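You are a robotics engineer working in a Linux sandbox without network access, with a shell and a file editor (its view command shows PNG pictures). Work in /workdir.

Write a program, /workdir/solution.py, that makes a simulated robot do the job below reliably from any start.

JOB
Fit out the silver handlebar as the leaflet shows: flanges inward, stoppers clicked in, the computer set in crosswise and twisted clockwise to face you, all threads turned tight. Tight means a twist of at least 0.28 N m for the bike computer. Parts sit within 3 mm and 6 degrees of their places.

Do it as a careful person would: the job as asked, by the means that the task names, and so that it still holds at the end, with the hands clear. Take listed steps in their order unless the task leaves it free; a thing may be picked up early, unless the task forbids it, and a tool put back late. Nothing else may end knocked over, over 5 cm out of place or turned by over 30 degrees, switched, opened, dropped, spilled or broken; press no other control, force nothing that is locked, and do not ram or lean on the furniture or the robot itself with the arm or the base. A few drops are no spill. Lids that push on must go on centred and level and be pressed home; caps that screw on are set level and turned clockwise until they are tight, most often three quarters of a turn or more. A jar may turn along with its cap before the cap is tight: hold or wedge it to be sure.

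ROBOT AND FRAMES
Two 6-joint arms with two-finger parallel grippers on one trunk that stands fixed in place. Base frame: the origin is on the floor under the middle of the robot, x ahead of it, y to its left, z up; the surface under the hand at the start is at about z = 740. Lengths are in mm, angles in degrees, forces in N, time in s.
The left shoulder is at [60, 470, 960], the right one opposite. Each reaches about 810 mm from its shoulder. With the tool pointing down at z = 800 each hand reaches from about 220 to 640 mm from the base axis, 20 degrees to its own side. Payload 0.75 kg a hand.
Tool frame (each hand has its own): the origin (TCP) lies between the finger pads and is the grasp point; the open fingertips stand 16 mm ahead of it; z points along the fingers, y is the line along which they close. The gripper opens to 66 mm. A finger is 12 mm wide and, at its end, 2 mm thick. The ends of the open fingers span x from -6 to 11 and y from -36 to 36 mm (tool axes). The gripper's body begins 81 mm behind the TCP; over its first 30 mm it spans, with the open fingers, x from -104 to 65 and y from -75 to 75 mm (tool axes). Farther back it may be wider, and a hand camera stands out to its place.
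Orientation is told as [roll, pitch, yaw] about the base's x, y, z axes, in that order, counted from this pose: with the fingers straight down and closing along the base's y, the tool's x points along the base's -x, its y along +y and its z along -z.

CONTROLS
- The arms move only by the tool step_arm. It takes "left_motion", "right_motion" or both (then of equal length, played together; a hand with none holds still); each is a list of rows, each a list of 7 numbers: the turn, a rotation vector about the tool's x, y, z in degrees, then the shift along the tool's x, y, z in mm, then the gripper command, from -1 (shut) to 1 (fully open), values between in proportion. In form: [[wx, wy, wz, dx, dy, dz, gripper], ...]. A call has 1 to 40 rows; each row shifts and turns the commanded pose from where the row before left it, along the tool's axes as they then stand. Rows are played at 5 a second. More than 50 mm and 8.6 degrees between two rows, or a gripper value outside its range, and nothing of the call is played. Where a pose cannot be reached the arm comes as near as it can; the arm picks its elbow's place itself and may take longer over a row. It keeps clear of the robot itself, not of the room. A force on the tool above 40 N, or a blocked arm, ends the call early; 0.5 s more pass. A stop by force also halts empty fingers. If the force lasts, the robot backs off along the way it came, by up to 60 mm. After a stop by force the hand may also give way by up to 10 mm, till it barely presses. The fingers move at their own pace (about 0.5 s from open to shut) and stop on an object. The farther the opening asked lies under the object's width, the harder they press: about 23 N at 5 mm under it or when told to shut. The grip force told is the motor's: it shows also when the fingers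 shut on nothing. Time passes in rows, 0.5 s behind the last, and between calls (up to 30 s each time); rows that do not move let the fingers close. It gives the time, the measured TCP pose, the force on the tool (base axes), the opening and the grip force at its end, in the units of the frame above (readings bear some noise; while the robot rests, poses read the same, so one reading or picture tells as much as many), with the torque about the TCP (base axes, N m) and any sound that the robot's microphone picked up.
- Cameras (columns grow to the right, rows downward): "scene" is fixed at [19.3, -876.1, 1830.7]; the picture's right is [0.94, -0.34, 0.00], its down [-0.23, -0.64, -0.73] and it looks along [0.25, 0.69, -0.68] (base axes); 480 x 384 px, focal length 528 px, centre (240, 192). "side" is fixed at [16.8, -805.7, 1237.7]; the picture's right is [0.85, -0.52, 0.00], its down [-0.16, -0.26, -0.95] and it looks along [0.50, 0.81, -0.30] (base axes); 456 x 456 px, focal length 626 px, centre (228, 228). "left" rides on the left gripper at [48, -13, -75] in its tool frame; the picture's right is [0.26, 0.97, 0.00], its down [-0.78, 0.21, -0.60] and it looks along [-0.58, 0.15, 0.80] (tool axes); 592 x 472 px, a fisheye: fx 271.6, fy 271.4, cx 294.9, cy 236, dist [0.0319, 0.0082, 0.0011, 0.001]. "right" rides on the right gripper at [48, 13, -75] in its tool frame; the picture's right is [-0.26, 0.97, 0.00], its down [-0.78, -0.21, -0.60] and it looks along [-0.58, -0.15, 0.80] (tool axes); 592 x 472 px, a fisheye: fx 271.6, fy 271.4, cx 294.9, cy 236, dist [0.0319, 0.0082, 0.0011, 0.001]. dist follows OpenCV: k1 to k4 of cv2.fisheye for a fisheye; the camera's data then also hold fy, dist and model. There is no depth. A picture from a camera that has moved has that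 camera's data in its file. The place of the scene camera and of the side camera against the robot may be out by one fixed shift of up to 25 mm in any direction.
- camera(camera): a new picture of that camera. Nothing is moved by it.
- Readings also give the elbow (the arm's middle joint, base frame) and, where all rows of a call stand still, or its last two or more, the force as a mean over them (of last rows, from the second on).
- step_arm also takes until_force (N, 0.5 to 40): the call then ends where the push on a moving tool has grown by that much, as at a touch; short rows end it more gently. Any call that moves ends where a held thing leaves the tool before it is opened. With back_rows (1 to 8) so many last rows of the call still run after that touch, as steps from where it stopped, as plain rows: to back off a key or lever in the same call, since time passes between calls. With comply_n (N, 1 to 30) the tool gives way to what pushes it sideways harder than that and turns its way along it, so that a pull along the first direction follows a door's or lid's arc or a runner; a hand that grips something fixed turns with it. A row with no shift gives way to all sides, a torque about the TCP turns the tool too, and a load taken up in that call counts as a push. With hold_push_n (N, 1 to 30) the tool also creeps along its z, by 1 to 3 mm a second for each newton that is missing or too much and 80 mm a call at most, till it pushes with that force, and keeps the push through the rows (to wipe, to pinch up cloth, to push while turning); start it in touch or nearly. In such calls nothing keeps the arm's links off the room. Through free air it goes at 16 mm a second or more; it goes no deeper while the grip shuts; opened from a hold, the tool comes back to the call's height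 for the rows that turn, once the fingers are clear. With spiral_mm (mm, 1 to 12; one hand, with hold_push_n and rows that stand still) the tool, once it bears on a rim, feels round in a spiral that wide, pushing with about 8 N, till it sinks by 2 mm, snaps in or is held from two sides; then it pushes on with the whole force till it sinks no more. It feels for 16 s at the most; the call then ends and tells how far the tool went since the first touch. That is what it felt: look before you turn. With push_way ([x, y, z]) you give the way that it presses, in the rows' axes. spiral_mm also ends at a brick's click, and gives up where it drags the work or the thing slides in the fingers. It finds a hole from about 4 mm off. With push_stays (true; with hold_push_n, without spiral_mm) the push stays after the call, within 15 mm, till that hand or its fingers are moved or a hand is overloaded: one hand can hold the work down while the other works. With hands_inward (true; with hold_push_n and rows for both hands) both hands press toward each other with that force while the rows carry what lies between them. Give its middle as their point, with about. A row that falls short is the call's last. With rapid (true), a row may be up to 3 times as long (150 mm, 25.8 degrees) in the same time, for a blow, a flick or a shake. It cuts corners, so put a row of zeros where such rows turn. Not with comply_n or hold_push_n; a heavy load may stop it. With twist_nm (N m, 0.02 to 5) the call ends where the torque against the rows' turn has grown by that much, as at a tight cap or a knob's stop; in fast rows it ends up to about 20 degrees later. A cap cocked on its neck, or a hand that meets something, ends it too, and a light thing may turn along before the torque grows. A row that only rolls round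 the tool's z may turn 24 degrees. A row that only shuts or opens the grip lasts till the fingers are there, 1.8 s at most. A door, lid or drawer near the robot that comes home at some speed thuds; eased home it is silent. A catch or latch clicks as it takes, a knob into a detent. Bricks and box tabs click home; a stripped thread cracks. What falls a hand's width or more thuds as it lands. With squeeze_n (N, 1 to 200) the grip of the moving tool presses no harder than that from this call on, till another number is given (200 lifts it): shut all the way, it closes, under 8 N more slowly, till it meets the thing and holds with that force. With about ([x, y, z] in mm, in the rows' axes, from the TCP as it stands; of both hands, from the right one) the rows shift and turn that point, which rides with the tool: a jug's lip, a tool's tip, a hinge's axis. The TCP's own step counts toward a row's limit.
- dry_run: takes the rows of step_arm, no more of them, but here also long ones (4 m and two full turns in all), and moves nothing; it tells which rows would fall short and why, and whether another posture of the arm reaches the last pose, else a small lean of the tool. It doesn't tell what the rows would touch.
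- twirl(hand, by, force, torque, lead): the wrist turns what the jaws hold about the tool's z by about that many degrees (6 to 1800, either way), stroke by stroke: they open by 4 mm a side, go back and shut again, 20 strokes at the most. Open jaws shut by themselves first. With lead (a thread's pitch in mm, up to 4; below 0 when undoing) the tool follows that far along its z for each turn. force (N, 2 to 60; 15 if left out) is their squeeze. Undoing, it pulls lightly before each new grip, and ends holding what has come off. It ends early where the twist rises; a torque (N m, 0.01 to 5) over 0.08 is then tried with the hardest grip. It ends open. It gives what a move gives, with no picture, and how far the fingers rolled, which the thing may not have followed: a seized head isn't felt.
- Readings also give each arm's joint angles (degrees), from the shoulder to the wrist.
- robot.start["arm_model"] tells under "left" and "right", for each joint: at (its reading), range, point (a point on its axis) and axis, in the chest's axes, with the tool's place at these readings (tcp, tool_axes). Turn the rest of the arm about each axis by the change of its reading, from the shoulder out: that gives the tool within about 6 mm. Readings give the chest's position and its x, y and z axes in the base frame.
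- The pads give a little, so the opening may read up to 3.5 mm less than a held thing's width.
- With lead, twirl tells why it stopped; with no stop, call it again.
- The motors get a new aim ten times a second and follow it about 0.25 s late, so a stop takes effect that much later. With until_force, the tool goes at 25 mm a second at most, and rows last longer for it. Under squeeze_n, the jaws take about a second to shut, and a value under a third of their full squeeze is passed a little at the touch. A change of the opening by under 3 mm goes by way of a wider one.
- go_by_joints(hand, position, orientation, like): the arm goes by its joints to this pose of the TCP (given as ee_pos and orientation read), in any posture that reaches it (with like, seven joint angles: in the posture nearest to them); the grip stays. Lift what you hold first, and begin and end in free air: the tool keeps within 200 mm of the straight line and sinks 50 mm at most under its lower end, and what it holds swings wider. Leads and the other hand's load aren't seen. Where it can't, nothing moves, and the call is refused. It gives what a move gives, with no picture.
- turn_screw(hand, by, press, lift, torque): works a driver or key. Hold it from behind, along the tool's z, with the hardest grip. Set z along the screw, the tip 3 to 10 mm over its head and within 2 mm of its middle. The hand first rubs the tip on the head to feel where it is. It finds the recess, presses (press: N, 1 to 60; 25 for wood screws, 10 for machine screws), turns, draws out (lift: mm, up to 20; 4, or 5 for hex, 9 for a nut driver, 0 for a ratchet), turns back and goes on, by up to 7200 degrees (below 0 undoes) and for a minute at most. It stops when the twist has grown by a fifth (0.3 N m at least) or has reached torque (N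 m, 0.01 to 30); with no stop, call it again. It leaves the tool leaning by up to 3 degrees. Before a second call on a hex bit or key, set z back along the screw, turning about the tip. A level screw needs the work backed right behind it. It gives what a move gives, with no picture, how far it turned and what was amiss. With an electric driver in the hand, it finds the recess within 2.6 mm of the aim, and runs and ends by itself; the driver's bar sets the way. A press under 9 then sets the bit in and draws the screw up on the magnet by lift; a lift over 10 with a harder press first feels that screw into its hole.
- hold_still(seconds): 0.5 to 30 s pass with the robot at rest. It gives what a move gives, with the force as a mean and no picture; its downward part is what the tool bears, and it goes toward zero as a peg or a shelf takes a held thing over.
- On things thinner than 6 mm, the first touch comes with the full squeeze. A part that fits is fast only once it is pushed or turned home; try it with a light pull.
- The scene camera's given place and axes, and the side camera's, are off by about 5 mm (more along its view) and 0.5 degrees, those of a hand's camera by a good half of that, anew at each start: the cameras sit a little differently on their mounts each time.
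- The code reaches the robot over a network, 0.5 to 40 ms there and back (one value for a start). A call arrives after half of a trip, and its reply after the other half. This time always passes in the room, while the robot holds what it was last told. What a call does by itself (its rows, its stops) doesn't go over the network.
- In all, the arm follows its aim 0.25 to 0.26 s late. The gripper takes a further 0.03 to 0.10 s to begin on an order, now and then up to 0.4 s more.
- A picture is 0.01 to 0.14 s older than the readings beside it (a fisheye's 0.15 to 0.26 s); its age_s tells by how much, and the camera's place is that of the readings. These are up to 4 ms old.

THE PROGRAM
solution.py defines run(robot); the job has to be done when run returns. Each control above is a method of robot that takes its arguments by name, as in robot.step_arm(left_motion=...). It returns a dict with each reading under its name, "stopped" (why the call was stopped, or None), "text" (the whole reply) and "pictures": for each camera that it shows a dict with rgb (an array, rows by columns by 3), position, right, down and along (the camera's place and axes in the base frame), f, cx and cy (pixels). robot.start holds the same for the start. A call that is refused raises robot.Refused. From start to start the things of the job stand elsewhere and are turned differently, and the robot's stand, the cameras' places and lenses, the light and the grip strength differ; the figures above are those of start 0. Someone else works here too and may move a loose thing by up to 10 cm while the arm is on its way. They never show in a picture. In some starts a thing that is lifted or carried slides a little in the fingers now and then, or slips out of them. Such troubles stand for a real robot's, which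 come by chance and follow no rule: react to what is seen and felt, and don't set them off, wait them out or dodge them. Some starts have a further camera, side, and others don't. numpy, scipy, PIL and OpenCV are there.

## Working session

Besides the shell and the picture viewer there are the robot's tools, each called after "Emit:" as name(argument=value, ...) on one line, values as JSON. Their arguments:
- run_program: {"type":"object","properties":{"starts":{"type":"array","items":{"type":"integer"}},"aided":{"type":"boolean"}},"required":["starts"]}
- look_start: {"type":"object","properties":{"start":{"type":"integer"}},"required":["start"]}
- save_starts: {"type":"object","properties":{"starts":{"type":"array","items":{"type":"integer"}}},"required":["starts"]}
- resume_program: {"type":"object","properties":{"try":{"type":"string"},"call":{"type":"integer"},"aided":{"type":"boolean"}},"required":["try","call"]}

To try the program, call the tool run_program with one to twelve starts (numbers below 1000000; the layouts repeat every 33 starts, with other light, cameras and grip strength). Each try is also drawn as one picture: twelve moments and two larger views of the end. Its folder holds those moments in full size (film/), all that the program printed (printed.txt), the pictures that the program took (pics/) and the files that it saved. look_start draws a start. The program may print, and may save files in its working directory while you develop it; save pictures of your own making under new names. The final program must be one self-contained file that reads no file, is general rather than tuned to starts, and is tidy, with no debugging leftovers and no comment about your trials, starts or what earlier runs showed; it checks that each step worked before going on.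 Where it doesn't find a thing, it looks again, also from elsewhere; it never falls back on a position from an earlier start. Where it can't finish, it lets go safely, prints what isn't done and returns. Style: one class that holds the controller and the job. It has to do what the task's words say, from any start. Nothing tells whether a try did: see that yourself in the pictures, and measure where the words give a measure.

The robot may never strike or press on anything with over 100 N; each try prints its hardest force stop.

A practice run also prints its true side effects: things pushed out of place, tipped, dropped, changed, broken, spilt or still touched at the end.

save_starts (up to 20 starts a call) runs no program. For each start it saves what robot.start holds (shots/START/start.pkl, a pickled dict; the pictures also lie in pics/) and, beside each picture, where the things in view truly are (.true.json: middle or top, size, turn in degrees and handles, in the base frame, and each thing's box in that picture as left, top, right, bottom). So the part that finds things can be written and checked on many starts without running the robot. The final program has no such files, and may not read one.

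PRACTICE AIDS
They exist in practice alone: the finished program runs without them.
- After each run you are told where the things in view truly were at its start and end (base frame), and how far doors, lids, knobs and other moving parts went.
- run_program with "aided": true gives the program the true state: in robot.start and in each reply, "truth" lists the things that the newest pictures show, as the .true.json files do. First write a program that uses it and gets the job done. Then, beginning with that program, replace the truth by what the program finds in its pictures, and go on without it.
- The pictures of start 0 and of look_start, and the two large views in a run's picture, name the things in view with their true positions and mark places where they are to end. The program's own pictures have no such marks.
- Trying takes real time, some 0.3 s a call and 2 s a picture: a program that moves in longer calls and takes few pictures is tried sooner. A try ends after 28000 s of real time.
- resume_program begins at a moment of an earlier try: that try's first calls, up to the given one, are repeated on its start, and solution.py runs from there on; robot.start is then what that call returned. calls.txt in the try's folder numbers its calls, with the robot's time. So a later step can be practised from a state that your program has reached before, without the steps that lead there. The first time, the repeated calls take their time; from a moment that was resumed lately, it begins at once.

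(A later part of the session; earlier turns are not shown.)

```bash
cd /workdir && ls && wc -l src/* && cat build.sh && cat src/00_head.py src/05_shapes.py src/06_room.py
```

```text
__pycache__
build.sh
cal_006_start0.pkl
cal_006_start13.pkl
cal_006_start24.pkl
cal_006_start3.pkl
cal_006_start41.pkl
cal_006_start55.pkl
fit0.py
fit_005_start1.pkl
fit_005_start7.pkl
geo0.py
job.py
kin0.py
lib0.py
mont.py
mounts.pkl
pics
pts_0.pkl
pts_13.pkl
pts_24.pkl
pts_3.pkl
pts_41.pkl
pts_55.pkl
runs
sfm.py
sfm_005_start1.pkl
sfm_005_start7.pkl
shots
solution.py
src
start0
survey.py
survey.txt
t1.py
t2.py
t3.py
t4.py
t5.py
t6.py
t7.py
t8.py
t9.py
util.py
view
  121 src/00_head.py
   74 src/05_shapes.py
   76 src/06_room.py
  195 src/10_arm.py
   96 src/20_calib.py
  102 src/30_vision.py
  103 src/35_find.py
  160 src/40_plan.py
   52 src/45_survey.py
   56 src/50_pick.py
   71 src/55_bar.py
   44 src/dev_base.py
   29 src/e1.py
   24 src/e2.py
   37 src/e3.py
   11 src/e4.py
   35 src/e5.py
   20 src/e6.py
   35 src/ex_lib.py
 1341 total
#!/bin/bash
# build.sh [experiment]
cd /workdir/src
if [ -z "$1" ]; then cat [0-9]*.py > ../solution.py; else cat $(ls [0-8]*.py) dev_base.py $1 > ../solution.py; fi
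cat $(ls [0-8]*.py) dev_base.py > ../job.py
python3 -m py_compile ../solution.py
"""Fits out the handlebar: collar, grip, collar and stopper on each side, then the computer."""
import cv2
import numpy as np
from scipy.ndimage import gaussian_filter, gaussian_filter1d, label, maximum_filter, maximum_filter1d, minimum_filter1d
from scipy.sparse.csgraph import dijkstra
from scipy.spatial.transform import Rotation

HANDS = ("right", "left")
SIDE = {"right": -1.0, "left": 1.0}
EX, EY, EZ = np.eye(3)
DEG = np.pi / 180
TABLE = 740.0
OPEN = 66.0
RELEASE = 43.0

# Poses of the left hand, which the right one mirrors: position, yaw and lean.
SURVEY = [((330, 300, 1040), 0, 0), ((400, 170, 990), 0, -15), ((420, 200, 1000), 60, 0), ((430, 400, 950), 90, 0),
          ((430, 420, 930), 90, 30), ((330, 380, 900), 30, 10), ((330, 200, 940), 0, 25), ((320, 230, 930), -60, 0),
          ((380, 250, 980), -100, -15), ((280, 160, 960), 0, -10)]
PARKED = ((300, 490, 1040), 0, 0)


def unit(v):
    v = np.asarray(v, float)
    return v / (np.linalg.norm(v, axis=-1, keepdims=True) + 1e-12)


def turn(v):
    """Rotation matrices of rotation vectors."""
    return Rotation.from_rotvec(np.array(v, float)).as_matrix()


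def turn_of(R):
    return Rotation.from_matrix(np.array(R, float)).as_rotvec()


def about(axis, angle):
    """Rotation matrices about the coordinate axis 0, 1 or 2."""
    angle = np.asarray(angle, float)
    R = np.zeros(angle.shape + (3, 3))
    i, j = (axis + 1) % 3, (axis + 2) % 3
    R[..., axis, axis] = 1
    R[..., i, i] = R[..., j, j] = np.cos(angle)
    R[..., j, i] = np.sin(angle)
    R[..., i, j] = -np.sin(angle)
    return R


def frame(R=np.eye(3), p=(0, 0, 0)):
    R, p = np.asarray(R, float), np.asarray(p, float)
    T = np.zeros(np.broadcast_shapes(R.shape[:-2], p.shape[:-1]) + (4, 4))
    T[..., :3, :3], T[..., :3, 3], T[..., 3, 3] = R, p, 1
    return T


def axis_frame(p, z, y):
    """The frame at p with this z axis and its y axis as near as can be to y."""
    z = unit(z)
    x = unit(np.cross(y, z))
    return frame(np.stack([x, np.cross(z, x), z], -1), p)


def inverse(T):
    return np.linalg.inv(T)


def apply(T, points):
    return np.asarray(points, float) @ T[:3, :3].T + T[:3, 3]


def shifted(T, by):
    return frame(p=by) @ T


def nudged(T, x):
    """T shifted by x[:3] and turned about its own origin by x[3:], both in the outer axes."""
    return frame(turn(x[3:6]) @ T[:3, :3], T[:3, 3] + x[:3])


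def difference(A, B):
    """The nudge that takes B to A."""
    return np.r_[A[:3, 3] - B[:3, 3], turn_of(A[:3, :3] @ B[:3, :3].T)]


def wrap(angle):
    return (angle + np.pi) % (2 * np.pi) - np.pi


def downward(p, yaw=0.0, lean=0.0):
    """A tool pose: fingers down, leant away from the camera's side, then turned about the vertical."""
    return frame(about(2, yaw * DEG) @ about(1, np.pi - lean * DEG), p)


def holding(part, along=0.0, roll=0.0, pitch=0.0, depth=3.0):
    """The tool pose whose pads lie across the part's z axis, with the camera on the side that this axis points to."""
    across = np.array([[0, -1, 0], [0, 0, -1], [1, 0, 0]])
    return part @ frame(about(2, roll * DEG) @ across @ about(1, pitch * DEG), along * EZ) @ frame(p=(-3.5, 0, -depth))


def to_pixels(lens, points):
    """Pixels of points that are given in the frame of a fisheye camera."""
    r = np.hypot(points[..., 0], points[..., 1]) + 1e-9
    angle = np.arctan2(r, points[..., 2])
    scale = angle * np.polyval(np.r_[lens["dist"][::-1], 1], angle ** 2) / r
    return np.stack([lens["cx"] + lens["f"] * scale * points[..., 0],
                     lens["cy"] + lens["fy"] * scale * points[..., 1]], -1)


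def to_rays(lens, pixels):
    x, y = (pixels[..., 0] - lens["cx"]) / lens["f"], (pixels[..., 1] - lens["cy"]) / lens["fy"]
    r = angle = np.hypot(x, y) + 1e-9
    for _ in range(6):
        angle = r / np.polyval(np.r_[lens["dist"][::-1], 1], angle ** 2)
    return np.stack([np.sin(angle) * x / r, np.sin(angle) * y / r, np.cos(angle)], -1)


def sample(image, pixels):
    flat = pixels.reshape(-1, pixels.shape[-2], 2).astype(np.float32)
    values = cv2.remap(image, flat, None, cv2.INTER_LINEAR, borderMode=cv2.BORDER_REPLICATE)
    return values.reshape(pixels.shape[:-1] + image.shape[2:])

# A solid is a stack of tubes (from, to, inner radius, outer radius) along its own z; a core widens it to a rounded box.
# From afar it shows as a patch (colour, radius). Its postures are (tilt of z, turn from the patch's long axis, height).
COLLAR = {"name": "collar", "across": 30, "colour": "blue", "patch": ("blue", 5),
          "tubes": [(-4.35, 4.35, 11.8, 14.65), (-4.0, 4.0, 11.4, 14.95)],
          "postures": [(90, 90, 32), (180, 0, 4.5), (180, 0, 18)]
          + [(90, yaw, height) for yaw in (90, 55, 125, 20, 160) for height in (30, 15)]}
GRIP = {"name": "grip", "across": 30, "colour": "orange", "patch": ("orange", 16),
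        "tubes": [(-56.8, 53.6, 11.4, 15.0), (53.6, 56.8, 11.4, 18.7)],
        "postures": [(90, yaw, height) for height in (32, 17) for yaw in (0, 180)]}
STOPPER = {"name": "stopper", "across": 30, "colour": "dark", "patch": ("dark", 7),
           "tubes": [(-4.9, -3.0, 0.0, 13.2), (-3.0, 3.0, 0.0, 14.7), (3.0, 19.5, 0.0, 8.5), (19.5, 22.1, 0.0, 6.8)],
           "postures": [(180, 0, 22), (180, 0, 31), (0, 0, 5)] + [(112, yaw, 14) for yaw in range(0, 360, 45)]}
COMPUTER = {"name": "computer", "across": 46, "colour": "white", "patch": ("display", 12),
            "tubes": [(-0.3, 0.0, 0.0, 6.5)], "core": (28.0, 16.0), "body": [(-17.0, 2.0, 0.0, 7.0)],
            "postures": [(0, yaw, 18) for yaw in (0, 25, -25, 60, -60, 90)]}
MOUNT = {"name": "mount", "colour": "blue", "patch": ("blue", 12),
         "tubes": [(-3.6, -1.8, 12.6, 18.8), (-5.0, -0.4, 14.0, 17.35)], "postures": [(0, 0, 140)]}
BAR_END = {"name": "bar", "colour": "metal", "tubes": [(0.0, 125.0, 0.0, 11.1)], "open": 125.0}

# What goes on each end of the bar, in order, and how far in from the end it is seated.
SEATS = (("inner collar", COLLAR, 128.7), ("grip", GRIP, 67.5), ("outer collar", COLLAR, 6.2), ("stopper", STOPPER, -3.0))

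# The finger as convex pieces: x, distance outward from the pad, z.
FINGER = [[(x, y, 15) for x in (-2, 9.5) for y in (0, 2)] + [(x, y, z) for x, z in ((-17, -58), (24, -46)) for y in (2, 23)],
          [(x, y, z) for x, z in ((22, -45), (30, -50), (31, -58), (22, -70), (-11, -70), (-17, -58)) for y in (2.3, 24)]]


def pierces(solid, eye, points):
    """Whether the lines from the eye through these points meet the solid (all in the solid's frame)."""
    rays = points - eye
    along = np.where(np.abs(rays[:, 2]) < 1e-6, 1e-6, rays[:, 2])
    nearest = -(rays[:, :2] @ eye[:2]) / (rays[:, :2] ** 2).sum(1)
    met = np.zeros(len(rays), bool)
    for start, end, inner, outer in solid["tubes"]:
        t = np.sort([(start - eye[2]) / along, (end - eye[2]) / along], axis=0)
        t = np.vstack([t, np.clip(nearest, t[0], t[1])])
        off = np.abs(eye[:2] + t[..., None] * rays[:, :2]) - solid.get("core", 0)
        radius = np.linalg.norm(np.maximum(off, 0), axis=-1)
        met |= (radius.min(0) < outer) & (radius.max(0) >= inner)
    return met


def outline(solid, eye):
    """Points on the solid's silhouette as seen from the eye, and the outward direction at each."""
    core = np.r_[solid.get("core", (0, 0)), 0]
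    angle = (np.arange(48) + 0.5) * np.pi / 24
    radial = np.c_[np.cos(angle), np.sin(angle), np.zeros(48)]
    points, tangents = [], []
    for start, end, inner, outer in solid["tubes"]:
        for z in {start, end} - {solid.get("open")}:
            for radius in {inner, outer} - {0}:
                points.append(radius * radial + np.sign(radial) * core + z * EZ)
                tangents.append(np.cross(EZ, radial))
            for k in (0, 1) if core.any() else ():
                for side in (-1, 1):
                    run = np.linspace(-core[k], core[k], 15)[:, None] * np.eye(3)[k]
                    points.append(run + side * (core[1 - k] + outer) * np.eye(3)[1 - k] + z * EZ)
                    tangents.append(np.tile(np.eye(3)[k], (15, 1)))
        if not core.any() and np.hypot(*eye[:2]) > outer:
            z = np.arange(start + 1, end - 0.5, 2.0)[:, None] * EZ
            for side in (-1, 1):
                limb = np.arctan2(eye[1], eye[0]) + side * np.arccos(outer / np.hypot(*eye[:2]))
                points.append(z + outer * np.array([np.cos(limb), np.sin(limb), 0]))
                tangents.append(np.tile(EZ, (len(z), 1)))
    points = np.vstack(points)
    normals = unit(np.cross(points - eye, np.vstack(tangents)))
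    side = pierces(solid, eye, points - 0.25 * normals) * 1 - pierces(solid, eye, points + 0.25 * normals)
    if "shaft" in solid:
        rays = (points - eye)[:, :2]
        nearest = -(rays @ eye[:2]) / (rays ** 2).sum(1)
        side *= (nearest > 1) | (np.linalg.norm(eye[:2] + nearest[:, None] * rays, axis=1) > solid["shaft"])
    return points[side != 0], (normals * side[:, None])[side != 0]


def block(T, half, radius=0.0):
    """An obstacle: a box around T whose outline in T's x and y is widened by the radius."""
    return np.r_[inverse(T)[:3].ravel(), half, radius]


def rod(a, b, radius):
    a, b = np.asarray(a, float), np.asarray(b, float)
    return block(axis_frame((a + b) / 2, b - a, (0.3, 0.5, 0.8)), (0, 0, np.linalg.norm(b - a) / 2), radius)


def blocks_of(solid, T):
    return [block(T @ frame(p=(start + end) / 2 * EZ), (*solid.get("core", (0, 0)), (end - start) / 2), outer)
            for start, end, _, outer in solid.get("body", solid["tubes"])]


def distances(blocks, points):
    """From each point to the nearest obstacle; below zero inside it."""
    blocks = np.asarray(blocks, np.float32)
    flat = points.reshape(-1, 3).astype(np.float32)
    gaps = []
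    for some in np.array_split(flat, len(flat) // 400 + 1):
        x, y, z = (np.abs(blocks[:, 4 * k:4 * k + 3] @ some.T + blocks[:, 4 * k + 3, None]) - blocks[:, 12 + k, None] for k in range(3))
        side = np.sqrt(np.maximum(x, 0) ** 2 + np.maximum(y, 0) ** 2) + np.minimum(np.maximum(x, y), 0) - blocks[:, 15, None]
        gaps.append((np.sqrt(np.maximum(side, 0) ** 2 + np.maximum(z, 0) ** 2) + np.minimum(np.maximum(side, z), 0)).min(0))
    return np.concatenate(gaps).reshape(points.shape[:-1])


def balls_of(solid, T):
    """Balls (x, y, z, radius) that stand in for a carried solid."""
    x, y = solid.get("core", (0, 0))
    ring = np.unique([(i * x, j * y) for i in (-1, 0, 1) for j in (-1, 1)], axis=0)
    balls = []
    for start, end, _, outer in solid.get("body", solid["tubes"]):
        radius = min(outer, max((end - start) / 2, 4))
        spokes = about(2, np.arange(8) * np.pi / 4)[:, :2, 0] * (outer - radius) if outer > radius + 1 else np.zeros((1, 2))
        for z in np.linspace(min(start + radius, (start + end) / 2), max(end - radius, (start + end) / 2), int((end - start) / 14) + 1):
            balls += [(*(apply(T, (*(c + s), z))), radius) for c in ring for s in spokes]
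    return np.array(balls)


# The table, and the robot's own platform.
ROOM = [block(frame(p=(500, 0, TABLE - 100)), (1000, 2000, 100)), block(frame(p=(-300, 0, TABLE)), (482, 2000, 103))]

# The hand as balls (x, y, z, radius) in the tool frame; a finger's y counts outward from its pad.
FINGER_BALLS = np.array([(x, y, z, r) for xs, y, z, r in (
    ((-0.5, 8), 1.2, 13.5, 1.5), ((-1, 8.5), 2.3, 8.5, 2.5), ((-1.5, 9), 3.3, 3, 3.4), ((-2, 10), 5, -4, 4.6),
    ((-2, 11), 7.5, -13, 6.5), ((-2, 12), 11, -27, 9), ((-5, 18), 13, -47, 12), ((-3, 14), 15, -64, 13)) for x in xs])
HAND_BALLS = np.array([(x, y, -86, 12) for x in (-26, 10) for y in (-44, -22, 0, 22, 44)]
                      + [(x, y, z, 7) for x in (-31, -8, 15) for y in (-69, -58, 58, 69) for z in (-82, -90)]
                      + [(50, y, -80, 16) for y in (-13, 13)] + [(40, 0, -105, 24), (0, 0, -115, 33), (0, 0, -148, 34), (0, 0, -195, 40)]
                      + [(x, y, -115, 21) for x in (-92, -65, -38) for y in (-15, 15)])


def bar_end(side):
    """An end of the bar in the stand's frame: z points inward along it, y up."""
    return axis_frame((-104, side * 358, -16.3), (np.sin(6 * DEG), -side * np.cos(6 * DEG), 0), EZ)


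def stand_blocks(S):
    """The stand with the bar and its levers; S lies in the middle of the computer mount's top."""
    rods = [((-135, 0, -140), (-135, 0, 12), 21), ((-135, 0, -15), (-58, 0, -15), 19), ((-80, -23, -15), (-80, 23, -15), 23),
            ((-80, -38, -15), (-80, -24, -15), 21), ((-62, -31, -11), (-28, -28, -11), 7), ((-32, -29, -11), (-10, -8, -11), 7),
            ((0, 0, -14), (0, 0, 0), 18), ((-80, -75, -15), (-80, 75, -15), 16)]
    for side in (-1, 1):
        rods += [(np.multiply(a, (1, side, 1)), np.multiply(b, (1, side, 1)), radius) for a, b, radius in (
            ((-80, 70, -15), (-80, 125, -15), 14), ((-80, 120, -15), (-105, 358, -15), 11.5), ((-89, 208, -15), (-91, 225, -15), 16),
            ((-88, 216, -17), (-50, 216, -27), 11), ((-55, 163, -25), (-52, 228, -27), 13), ((-48, 220, -30), (-43, 306, -47), 7))]
    return [rod(apply(S, a), apply(S, b), radius) for a, b, radius in rods] + [block(S @ frame(p=(-135, 0, -140)), (52, 62, 8))]


def rest_blocks(G):
    """The rest that bears a grip at G (z toward the flange, y up): board, two rails and a cup."""
    return [block(G @ frame(p=(0, -26, -37)), (30, 6, 150)), rod(apply(G, (0, -20, -171)), apply(G, (0, 1, -171)), 14),
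            *(block(G @ frame(p=(x, -16, -9)), (1.5, 4.5, 118)) for x in (-10, 10))]
```

```bash
cd /workdir && cat src/10_arm.py src/20_calib.py
```

```text
class HandlebarJob:
    SEAT_SPREAD = np.r_[4, 4, 5, np.full(3, 0.3 * DEG)]
    FRICTION = np.array([0.2, 0.55, 0.37, 0.09, 0.07, 0.25]) * DEG
    WEIGHT_GIVE = np.array([[0, 1.6, 0, 0, 0, 0], [0, 0.55, 2.0, 0, 0, 0], [0, 1.4, 0, 9.0, 4.7, 60]]) * DEG / 1000
    VIEW_SPREAD = np.r_[np.full(3, 0.4), np.full(3, 0.06 * DEG)]

    def __init__(self, robot):
        self.robot = robot
        self.reply, self.heard = robot.start, ""
        self.shoulder, self.limits, self.q, self.aim, self.anchored = {}, {}, {}, {}, {}
        self.offset, self.mount, self.lens = {}, {}, {}
        self.opening = dict.fromkeys(HANDS, OPEN)
        self.stand, self.ends, self.stand_blocks = None, {}, ROOM
        self.fixed, self.fixtures, self.rests = ROOM, ROOM, []
        self.parts, self.held = [], dict.fromkeys(HANDS)
        for hand in HANDS:
            self.learn_arm(hand)

    # ------------------------------------------------------------------ kinematics

    def learn_arm(self, hand):
        start = self.robot.start
        model = start["arm_model"][hand]
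        point = np.array(model["point"])
        self.shoulder[hand] = point[1] + start["chest position"]
        self.links = np.linalg.norm([point[3] - point[1], point[5] - point[3], model["tcp"] - point[5]], axis=1)
        self.offset[hand] = np.zeros(6)
        self.q[hand] = self.joints(hand, self.reading(hand), np.array([0, 0, 1.5, 0, 1.5, 0]))
        self.anchor(hand)
        used = [0, 1, 3, 4, 5, 6]
        zero = (self.q[hand] - np.array(model["at"])[used] * DEG) * [0, 1, 1, 0, 0, 0]
        self.limits[hand] = (np.array(model["range"])[used] * DEG).T + zero
        picture = start["pictures"][hand]
        self.lens[hand] = {k: np.array(picture[k], float) for k in ("f", "fy", "cx", "cy", "dist")}
        self.mount[hand] = inverse(self.reading(hand)) @ axis_frame(picture["position"], picture["along"], picture["down"])

    def reading(self, hand):
        R = Rotation.from_euler("xyz", self.reply[hand + "_orientation"], degrees=True).as_matrix()
        return frame(R @ about(1, np.pi), self.reply[hand + "_ee_pos"])

    def chain(self, hand, q):
        """Elbow, wrist, tool pose and joint axes for one or many sets of joint angles."""
        q = np.asarray(q, float)
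        waist = about(2, q[..., 0])
        upper = waist @ about(1, q[..., 1])
        fore = upper @ about(1, q[..., 2])
        rolled = fore @ about(2, q[..., 3])
        R = rolled @ about(1, q[..., 4]) @ about(2, q[..., 5])
        elbow = self.shoulder[hand] + self.links[0] * upper[..., 2]
        wrist = elbow + self.links[1] * fore[..., 2]
        axes = np.stack([waist[..., 2], waist[..., 1], waist[..., 1], fore[..., 2], rolled[..., 1], R[..., 2]], -2)
        return elbow, wrist, frame(R, wrist + self.links[2] * R[..., 2]), axes

    def pose(self, hand, q):
        return self.chain(hand, q)[2]

    def jacobian(self, hand, q):
        elbow, wrist, T, axes = self.chain(hand, q)
        pivots = np.array([self.shoulder[hand]] * 2 + [elbow] + [wrist] * 3)
        return np.vstack([np.cross(axes, T[:3, 3] - pivots).T, axes.T])

    def joints(self, hand, T, near=None):
        """Joint angles for one or many tool poses; out of reach, the elbow's angle is zero."""
        a, b, c = self.links
        w = T[..., :3, 3] - c * T[..., :3, 2] - self.shoulder[hand]
        reach = np.linalg.norm(w, axis=-1)
        waist = np.arctan2(w[..., 1], w[..., 0])
        bend = np.arccos(np.clip((reach ** 2 - a * a - b * b) / (2 * a * b), -1, 1))
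        lift = np.arccos(w[..., 2] / reach) - np.arctan2(b * np.sin(bend), a + b * np.cos(bend))
        R = np.swapaxes(about(2, waist) @ about(1, lift + bend), -1, -2) @ T[..., :3, :3]
        q = np.stack([waist, lift, bend, np.arctan2(R[..., 1, 2], R[..., 0, 2]),
                      np.arccos(np.clip(R[..., 2, 2], -1, 1)), np.arctan2(R[..., 2, 1], -R[..., 2, 0])], -1)
        return q if near is None else near + wrap(q - near)

    def true_q(self, hand):
        return self.q[hand] + self.offset[hand]

    def tool(self, hand):
        """Where the tool truly is, by the calibrated model."""
        return self.pose(hand, self.true_q(hand))

    # ------------------------------------------------------------------ motion

    def take(self, reply):
        self.reply = reply
        for hand in HANDS:
            self.q[hand] = self.joints(hand, self.reading(hand), self.q[hand])
        self.heard += "".join(line for line in reply["text"].splitlines() if "heard" in line)

    def play(self, aims, **options):
        """Commands each hand through its list of motor angles, a row for each; tells why it stopped."""
        count = max(len(path) for path in aims.values())
        for first in range(0, count, 40):
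            motion = {}
            for hand, path in aims.items():
                rows, before = [], self.pose(hand, self.aim[hand])
                for k in range(first, min(first + 40, count)):
                    self.aim[hand] = np.array(path[min(k, len(path) - 1)], float)
                    after = self.pose(hand, self.aim[hand])
                    step = inverse(before) @ after
                    row = np.r_[turn_of(step[:3, :3]) / DEG, step[:3, 3], 2 * self.opening[hand] / OPEN - 1]
                    rows.append([round(float(v), 5) for v in row])
                    before = after
                motion[hand + "_motion"] = rows
            self.take(self.robot.step_arm(**motion, **options))
            if self.reply["stopped"]:
                for hand in aims:
                    self.anchor(hand)
                return self.reply["stopped"]
        return None

    def spaced(self, hand, waypoints, step=35.0, turn_step=8.0):
        """A path through waypoints in joint space, in rows of at most these mm and degrees."""
        path = []
        for a, b in zip(waypoints[:-1], waypoints[1:]):
            T = self.pose(hand, np.linspace(a, b, 9))
            mm = np.linalg.norm(np.diff(T[:, :3, 3], axis=0), axis=1).max()
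            angle = np.linalg.norm(turn_of(np.swapaxes(T[:-1, :3, :3], 1, 2) @ T[1:, :3, :3]), axis=1).max()
            count = int(np.ceil(8 * max(mm / step, max(angle, np.abs(b - a).max() / 8) / DEG / turn_step, 1e-6)))
            path += list(np.linspace(a, b, count + 1)[1:])
        return path

    def sag(self, hand, q):
        """By how much the motors' aim has to lie past q to bear the arm's weight."""
        elbow, wrist, T, axes = self.chain(hand, q)
        pivots = np.stack([0 * elbow + self.shoulder[hand]] * 2 + [elbow] + [wrist] * 3, -2)
        weights = (elbow, wrist, wrist + T[..., :3, :3] @ [-10, 0, 100])
        return sum(give * np.cross(axes, at[..., None, :] - pivots)[..., 2] for give, at in zip(self.WEIGHT_GIVE, weights))

    def anchor(self, hand):
        """After a call that has moved the motors' aim by itself, takes that aim to lie where the arm is."""
        self.aim[hand] = self.q[hand] + self.sag(hand, self.q[hand])
        self.anchored[hand] = 0

    def follow(self, paths, free=True, **options):
        """Takes the hands along paths of true joint angles, aiming past each row by the joints' sag and friction."""
        aims, before = {}, {}
        for hand, path in paths.items():
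            path = np.vstack([self.q[hand], np.array(path) - self.offset[hand]])
            way = np.tanh(np.diff(path, axis=0) / (0.06 * DEG))
            aims[hand] = self.spaced(hand, np.vstack([self.aim[hand], path[1:] + self.sag(hand, path[1:]) + self.FRICTION * way]), 48, 8.4)
            before[hand] = path[max(len(path) - 4, 0)]
        stopped = self.play(aims, **options)
        for hand in paths if free and not stopped else ():
            q = self.q[hand]
            lag, way = self.aim[hand] - q - self.sag(hand, q), q - before[hand]
            due = np.where(np.abs(way) > 0.2 * DEG, self.FRICTION * np.sign(way), np.clip(lag, -self.FRICTION, self.FRICTION))
            self.anchored[hand] = 1 if np.abs(due - lag).max() > 1.5 * DEG else self.anchored[hand] + 1
            self.aim[hand] = self.aim[hand] + (due - lag) / min(self.anchored[hand], 4)
        return stopped

    def line(self, hand, T, step=10.0, turn_step=4.0):
        """The joint path of a straight move of the tool to T."""
        start = self.tool(hand)
        x = difference(T, start)
        count = int(np.ceil(max(np.linalg.norm(x[:3]) / step, np.linalg.norm(x[3:]) / DEG / turn_step, 1e-6)))
        poses = np.array([nudged(start, x * k / count) for k in range(1, count + 1)])
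        return np.unwrap(np.vstack([self.true_q(hand), self.joints(hand, poses)]), axis=0)[1:]

    def slide(self, hand, T, step=10.0, **options):
        return self.follow({hand: self.line(hand, T, step)}, **options)

    def settle(self, hand, T, within=0.6, tries=6):
        """Corrects the pose in free air until the tool is at T."""
        for _ in range(tries):
            miss = difference(T, self.tool(hand))
            if np.linalg.norm(miss[:3]) < within and np.linalg.norm(miss[3:]) < within * DEG:
                return True
            self.slide(hand, T)
        return False

    def rest(self, hand, rows=2):
        self.play({hand: [self.aim[hand]] * rows})

    def fingers(self, hand, opening, **options):
        """Opens or shuts the fingers; gives the width they end at."""
        self.opening[hand] = opening
        self.play({hand: [self.aim[hand]] * 3}, **options)
        return self.reply[hand + "_width"]

    # ------------------------------------------------------------------ pictures

    def look(self, hand, rested=False):
        """A picture of the hand's camera, taken at rest, with the state of the arm."""
        if not rested:
            self.rest(hand, 1)
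        rgb = np.array(self.robot.camera(camera=hand)["pictures"][hand]["rgb"], np.uint8)
        return {"hand": hand, "rgb": rgb, "q": self.q[hand].copy(), "width": float(self.reply[hand + "_width"]),
                "lens": self.lens[hand], "fix": np.zeros(6)}

    def camera(self, view):
        hand = view["hand"]
        return nudged(self.pose(hand, view["q"] + self.offset[hand]) @ self.mount[hand], view["fix"])

    # ------------------------------------------------------------------ self-calibration

    def features(self, view):
        grey = cv2.cvtColor(view["rgb"], cv2.COLOR_RGB2GRAY)
        usable = cv2.erode(self.unhidden(view), np.ones((13, 13), np.uint8))
        keys, words = cv2.SIFT_create(1500, contrastThreshold=0.008).detectAndCompute(grey, usable)
        pixels = np.array([k.pt for k in keys]) - 0.25
        colour = sample(cv2.blur(view["rgb"], (9, 9)), pixels[None])[0] + 1.0
        tint = np.log(colour[:, :2] / colour[:, 1:])
        plain = np.linalg.norm(tint - np.median(tint, axis=0), axis=1) < 0.05
        return to_rays(view["lens"], pixels), np.sqrt(words / words.sum(1, keepdims=True)), plain

    @staticmethod
    def matches(features, cameras, gate):
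        """Features seen in two pictures: the pictures' numbers, both rays, and whether they are grey."""
        found = []
        for i, (rays_i, words_i, plain) in enumerate(features):
            for j, (rays_j, words_j, _) in enumerate(features[:i]):
                base = cameras[j][:3, 3] - cameras[i][:3, 3]
                if not 15 < np.linalg.norm(base) < 380:
                    continue
                across = unit(np.cross(rays_i @ cameras[i][:3, :3].T, base)) @ cameras[j][:3, :3]
                alike = words_i @ words_j.T
                alike[np.abs(across.astype(np.float32) @ rays_j.T.astype(np.float32)) > gate] = 0
                own, best = np.arange(len(alike)), alike.argmax(1)
                mutual, first = alike.argmax(0)[best] == own, 1 - alike[own, best]
                alike[own, best] = 0
                good = mutual & (first < 0.55 * (1 - alike.max(1))) & (first < 0.08)
                found += [(i, j, rays_i[k], rays_j[best[k]], plain[k]) for k in own[good]]
        return [np.array(column) for column in zip(*found)]

    @staticmethod
    def match_errors(A, B, rays_a, rays_b):
        """Per match, in radians: how far the rays miss each other and the table; and where they meet."""
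        a, b = np.einsum("nij,nj->ni", A[:, :3, :3], rays_a), np.einsum("nij,nj->ni", B[:, :3, :3], rays_b)
        base = B[:, :3, 3] - A[:, :3, 3]
        across_a, across_b = np.cross(a, base), np.cross(b, base)
        miss = (across_a * b).sum(1) / np.sqrt((across_a ** 2).sum(1) + (across_b ** 2).sum(1))
        normal = np.cross(a, b)
        meet = A[:, :3, 3] + a * (-(across_b * normal).sum(1) / (normal ** 2).sum(1))[:, None]
        on_table = A[:, :3, 3] + a * ((TABLE - A[:, 2, 3]) / np.minimum(a[:, 2], -0.05))[:, None]
        height = (np.cross(unit(on_table - B[:, :3, 3]), b) * unit(across_a)).sum(1) / 1.5
        return np.stack([miss, height], 1), meet

    def calibrate(self, views):
        """Finds the joints' zero errors and the cameras' seats from what overlapping pictures share.

        Gives the number of matches that agree with the table's height, and the matched points in the room."""
        count = len(views)
        seats = dict(self.mount)
        spread = np.r_[np.tile(np.r_[np.array([1, .6, .6, 2.5, 2.5, 2.5]) * DEG, self.SEAT_SPREAD], 2),
                       np.tile(self.VIEW_SPREAD, count)]

        def cameras(x):
            for k, hand in enumerate(HANDS):
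                self.offset[hand] = x[12 * k:12 * k + 6]
                self.mount[hand] = nudged(seats[hand], x[12 * k + 6:12 * k + 12])
            for view, fix in zip(views, x[24:].reshape(-1, 6)):
                view["fix"] = fix
            return np.array([self.camera(view) for view in views])

        def adjust(x, found, on_table, scales):
            a, b, rays_a, rays_b = found[:4]
            columns = np.concatenate([6 * a[:, None] + np.arange(6), 6 * b[:, None] + np.arange(6)], 1)
            tiny = np.diag([1e-3] * 3 + [1e-6] * 3)
            for scale in scales:
                C = cameras(x)
                chain = np.c_[np.zeros((6 * count, 24)), np.eye(6 * count)]
                for k in range(24):
                    moved = cameras(x + 1e-5 * np.eye(len(x))[k])
                    chain[:, k] = np.concatenate([difference(m, c) for m, c in zip(moved, C)]) / 1e-5
                errors = self.match_errors(C[a], C[b], rays_a, rays_b)[0]
                J = np.zeros((len(a), 2, 12))
                for k, step in enumerate(tiny):
                    moved = np.array([nudged(c, step) for c in C])
                    J[..., k] = (self.match_errors(moved[a], C[b], rays_a, rays_b)[0] - errors) / step[k]
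                    J[..., 6 + k] = (self.match_errors(C[a], moved[b], rays_a, rays_b)[0] - errors) / step[k]
                weight = np.c_[np.ones(len(a)), on_table] / (1 + (errors / scale) ** 2) ** 2 / (1.5 * scale) ** 2
                weight[:, 1] *= np.abs(errors[:, 0]) < 2 * scale
                H, g = np.zeros((6 * count, 6 * count)), np.zeros(6 * count)
                np.add.at(H, (columns[:, :, None], columns[:, None, :]), np.einsum("nri,nr,nrj->nij", J, weight, J))
                np.add.at(g, columns, np.einsum("nri,nr->ni", J, weight * errors))
                x = x - np.linalg.solve(chain.T @ H @ chain + np.diag(spread ** -2), chain.T @ g + x / spread ** 2)
            C = cameras(x)
            return (x,) + self.match_errors(C[a], C[b], rays_a, rays_b)

        features = [self.features(view) for view in views]
        x = np.zeros(len(spread))
        found = self.matches(features, cameras(x), 0.2)
        x, errors, meet = adjust(x, found, np.zeros(len(found[0])), np.geomspace(0.1, 0.002, 10))
        found = self.matches(features, cameras(x), 0.012)
        x, errors, meet = adjust(x, found, np.zeros(len(found[0])), [0.003, 0.002])
        on_table = (found[4] & (np.abs(meet - [470, 0, TABLE]) < [210, 520, 20]).all(1) & (np.abs(errors[:, 0]) < 0.003))
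        x, errors, meet = adjust(x, found, on_table, [0.03, 0.015, 0.008, 0.004, 0.002, 0.0015, 0.0015, 0.0015])
        return int((np.abs(errors[on_table]) < 0.003).all(1).sum()), meet[np.abs(errors[:, 0]) < 0.003]
```

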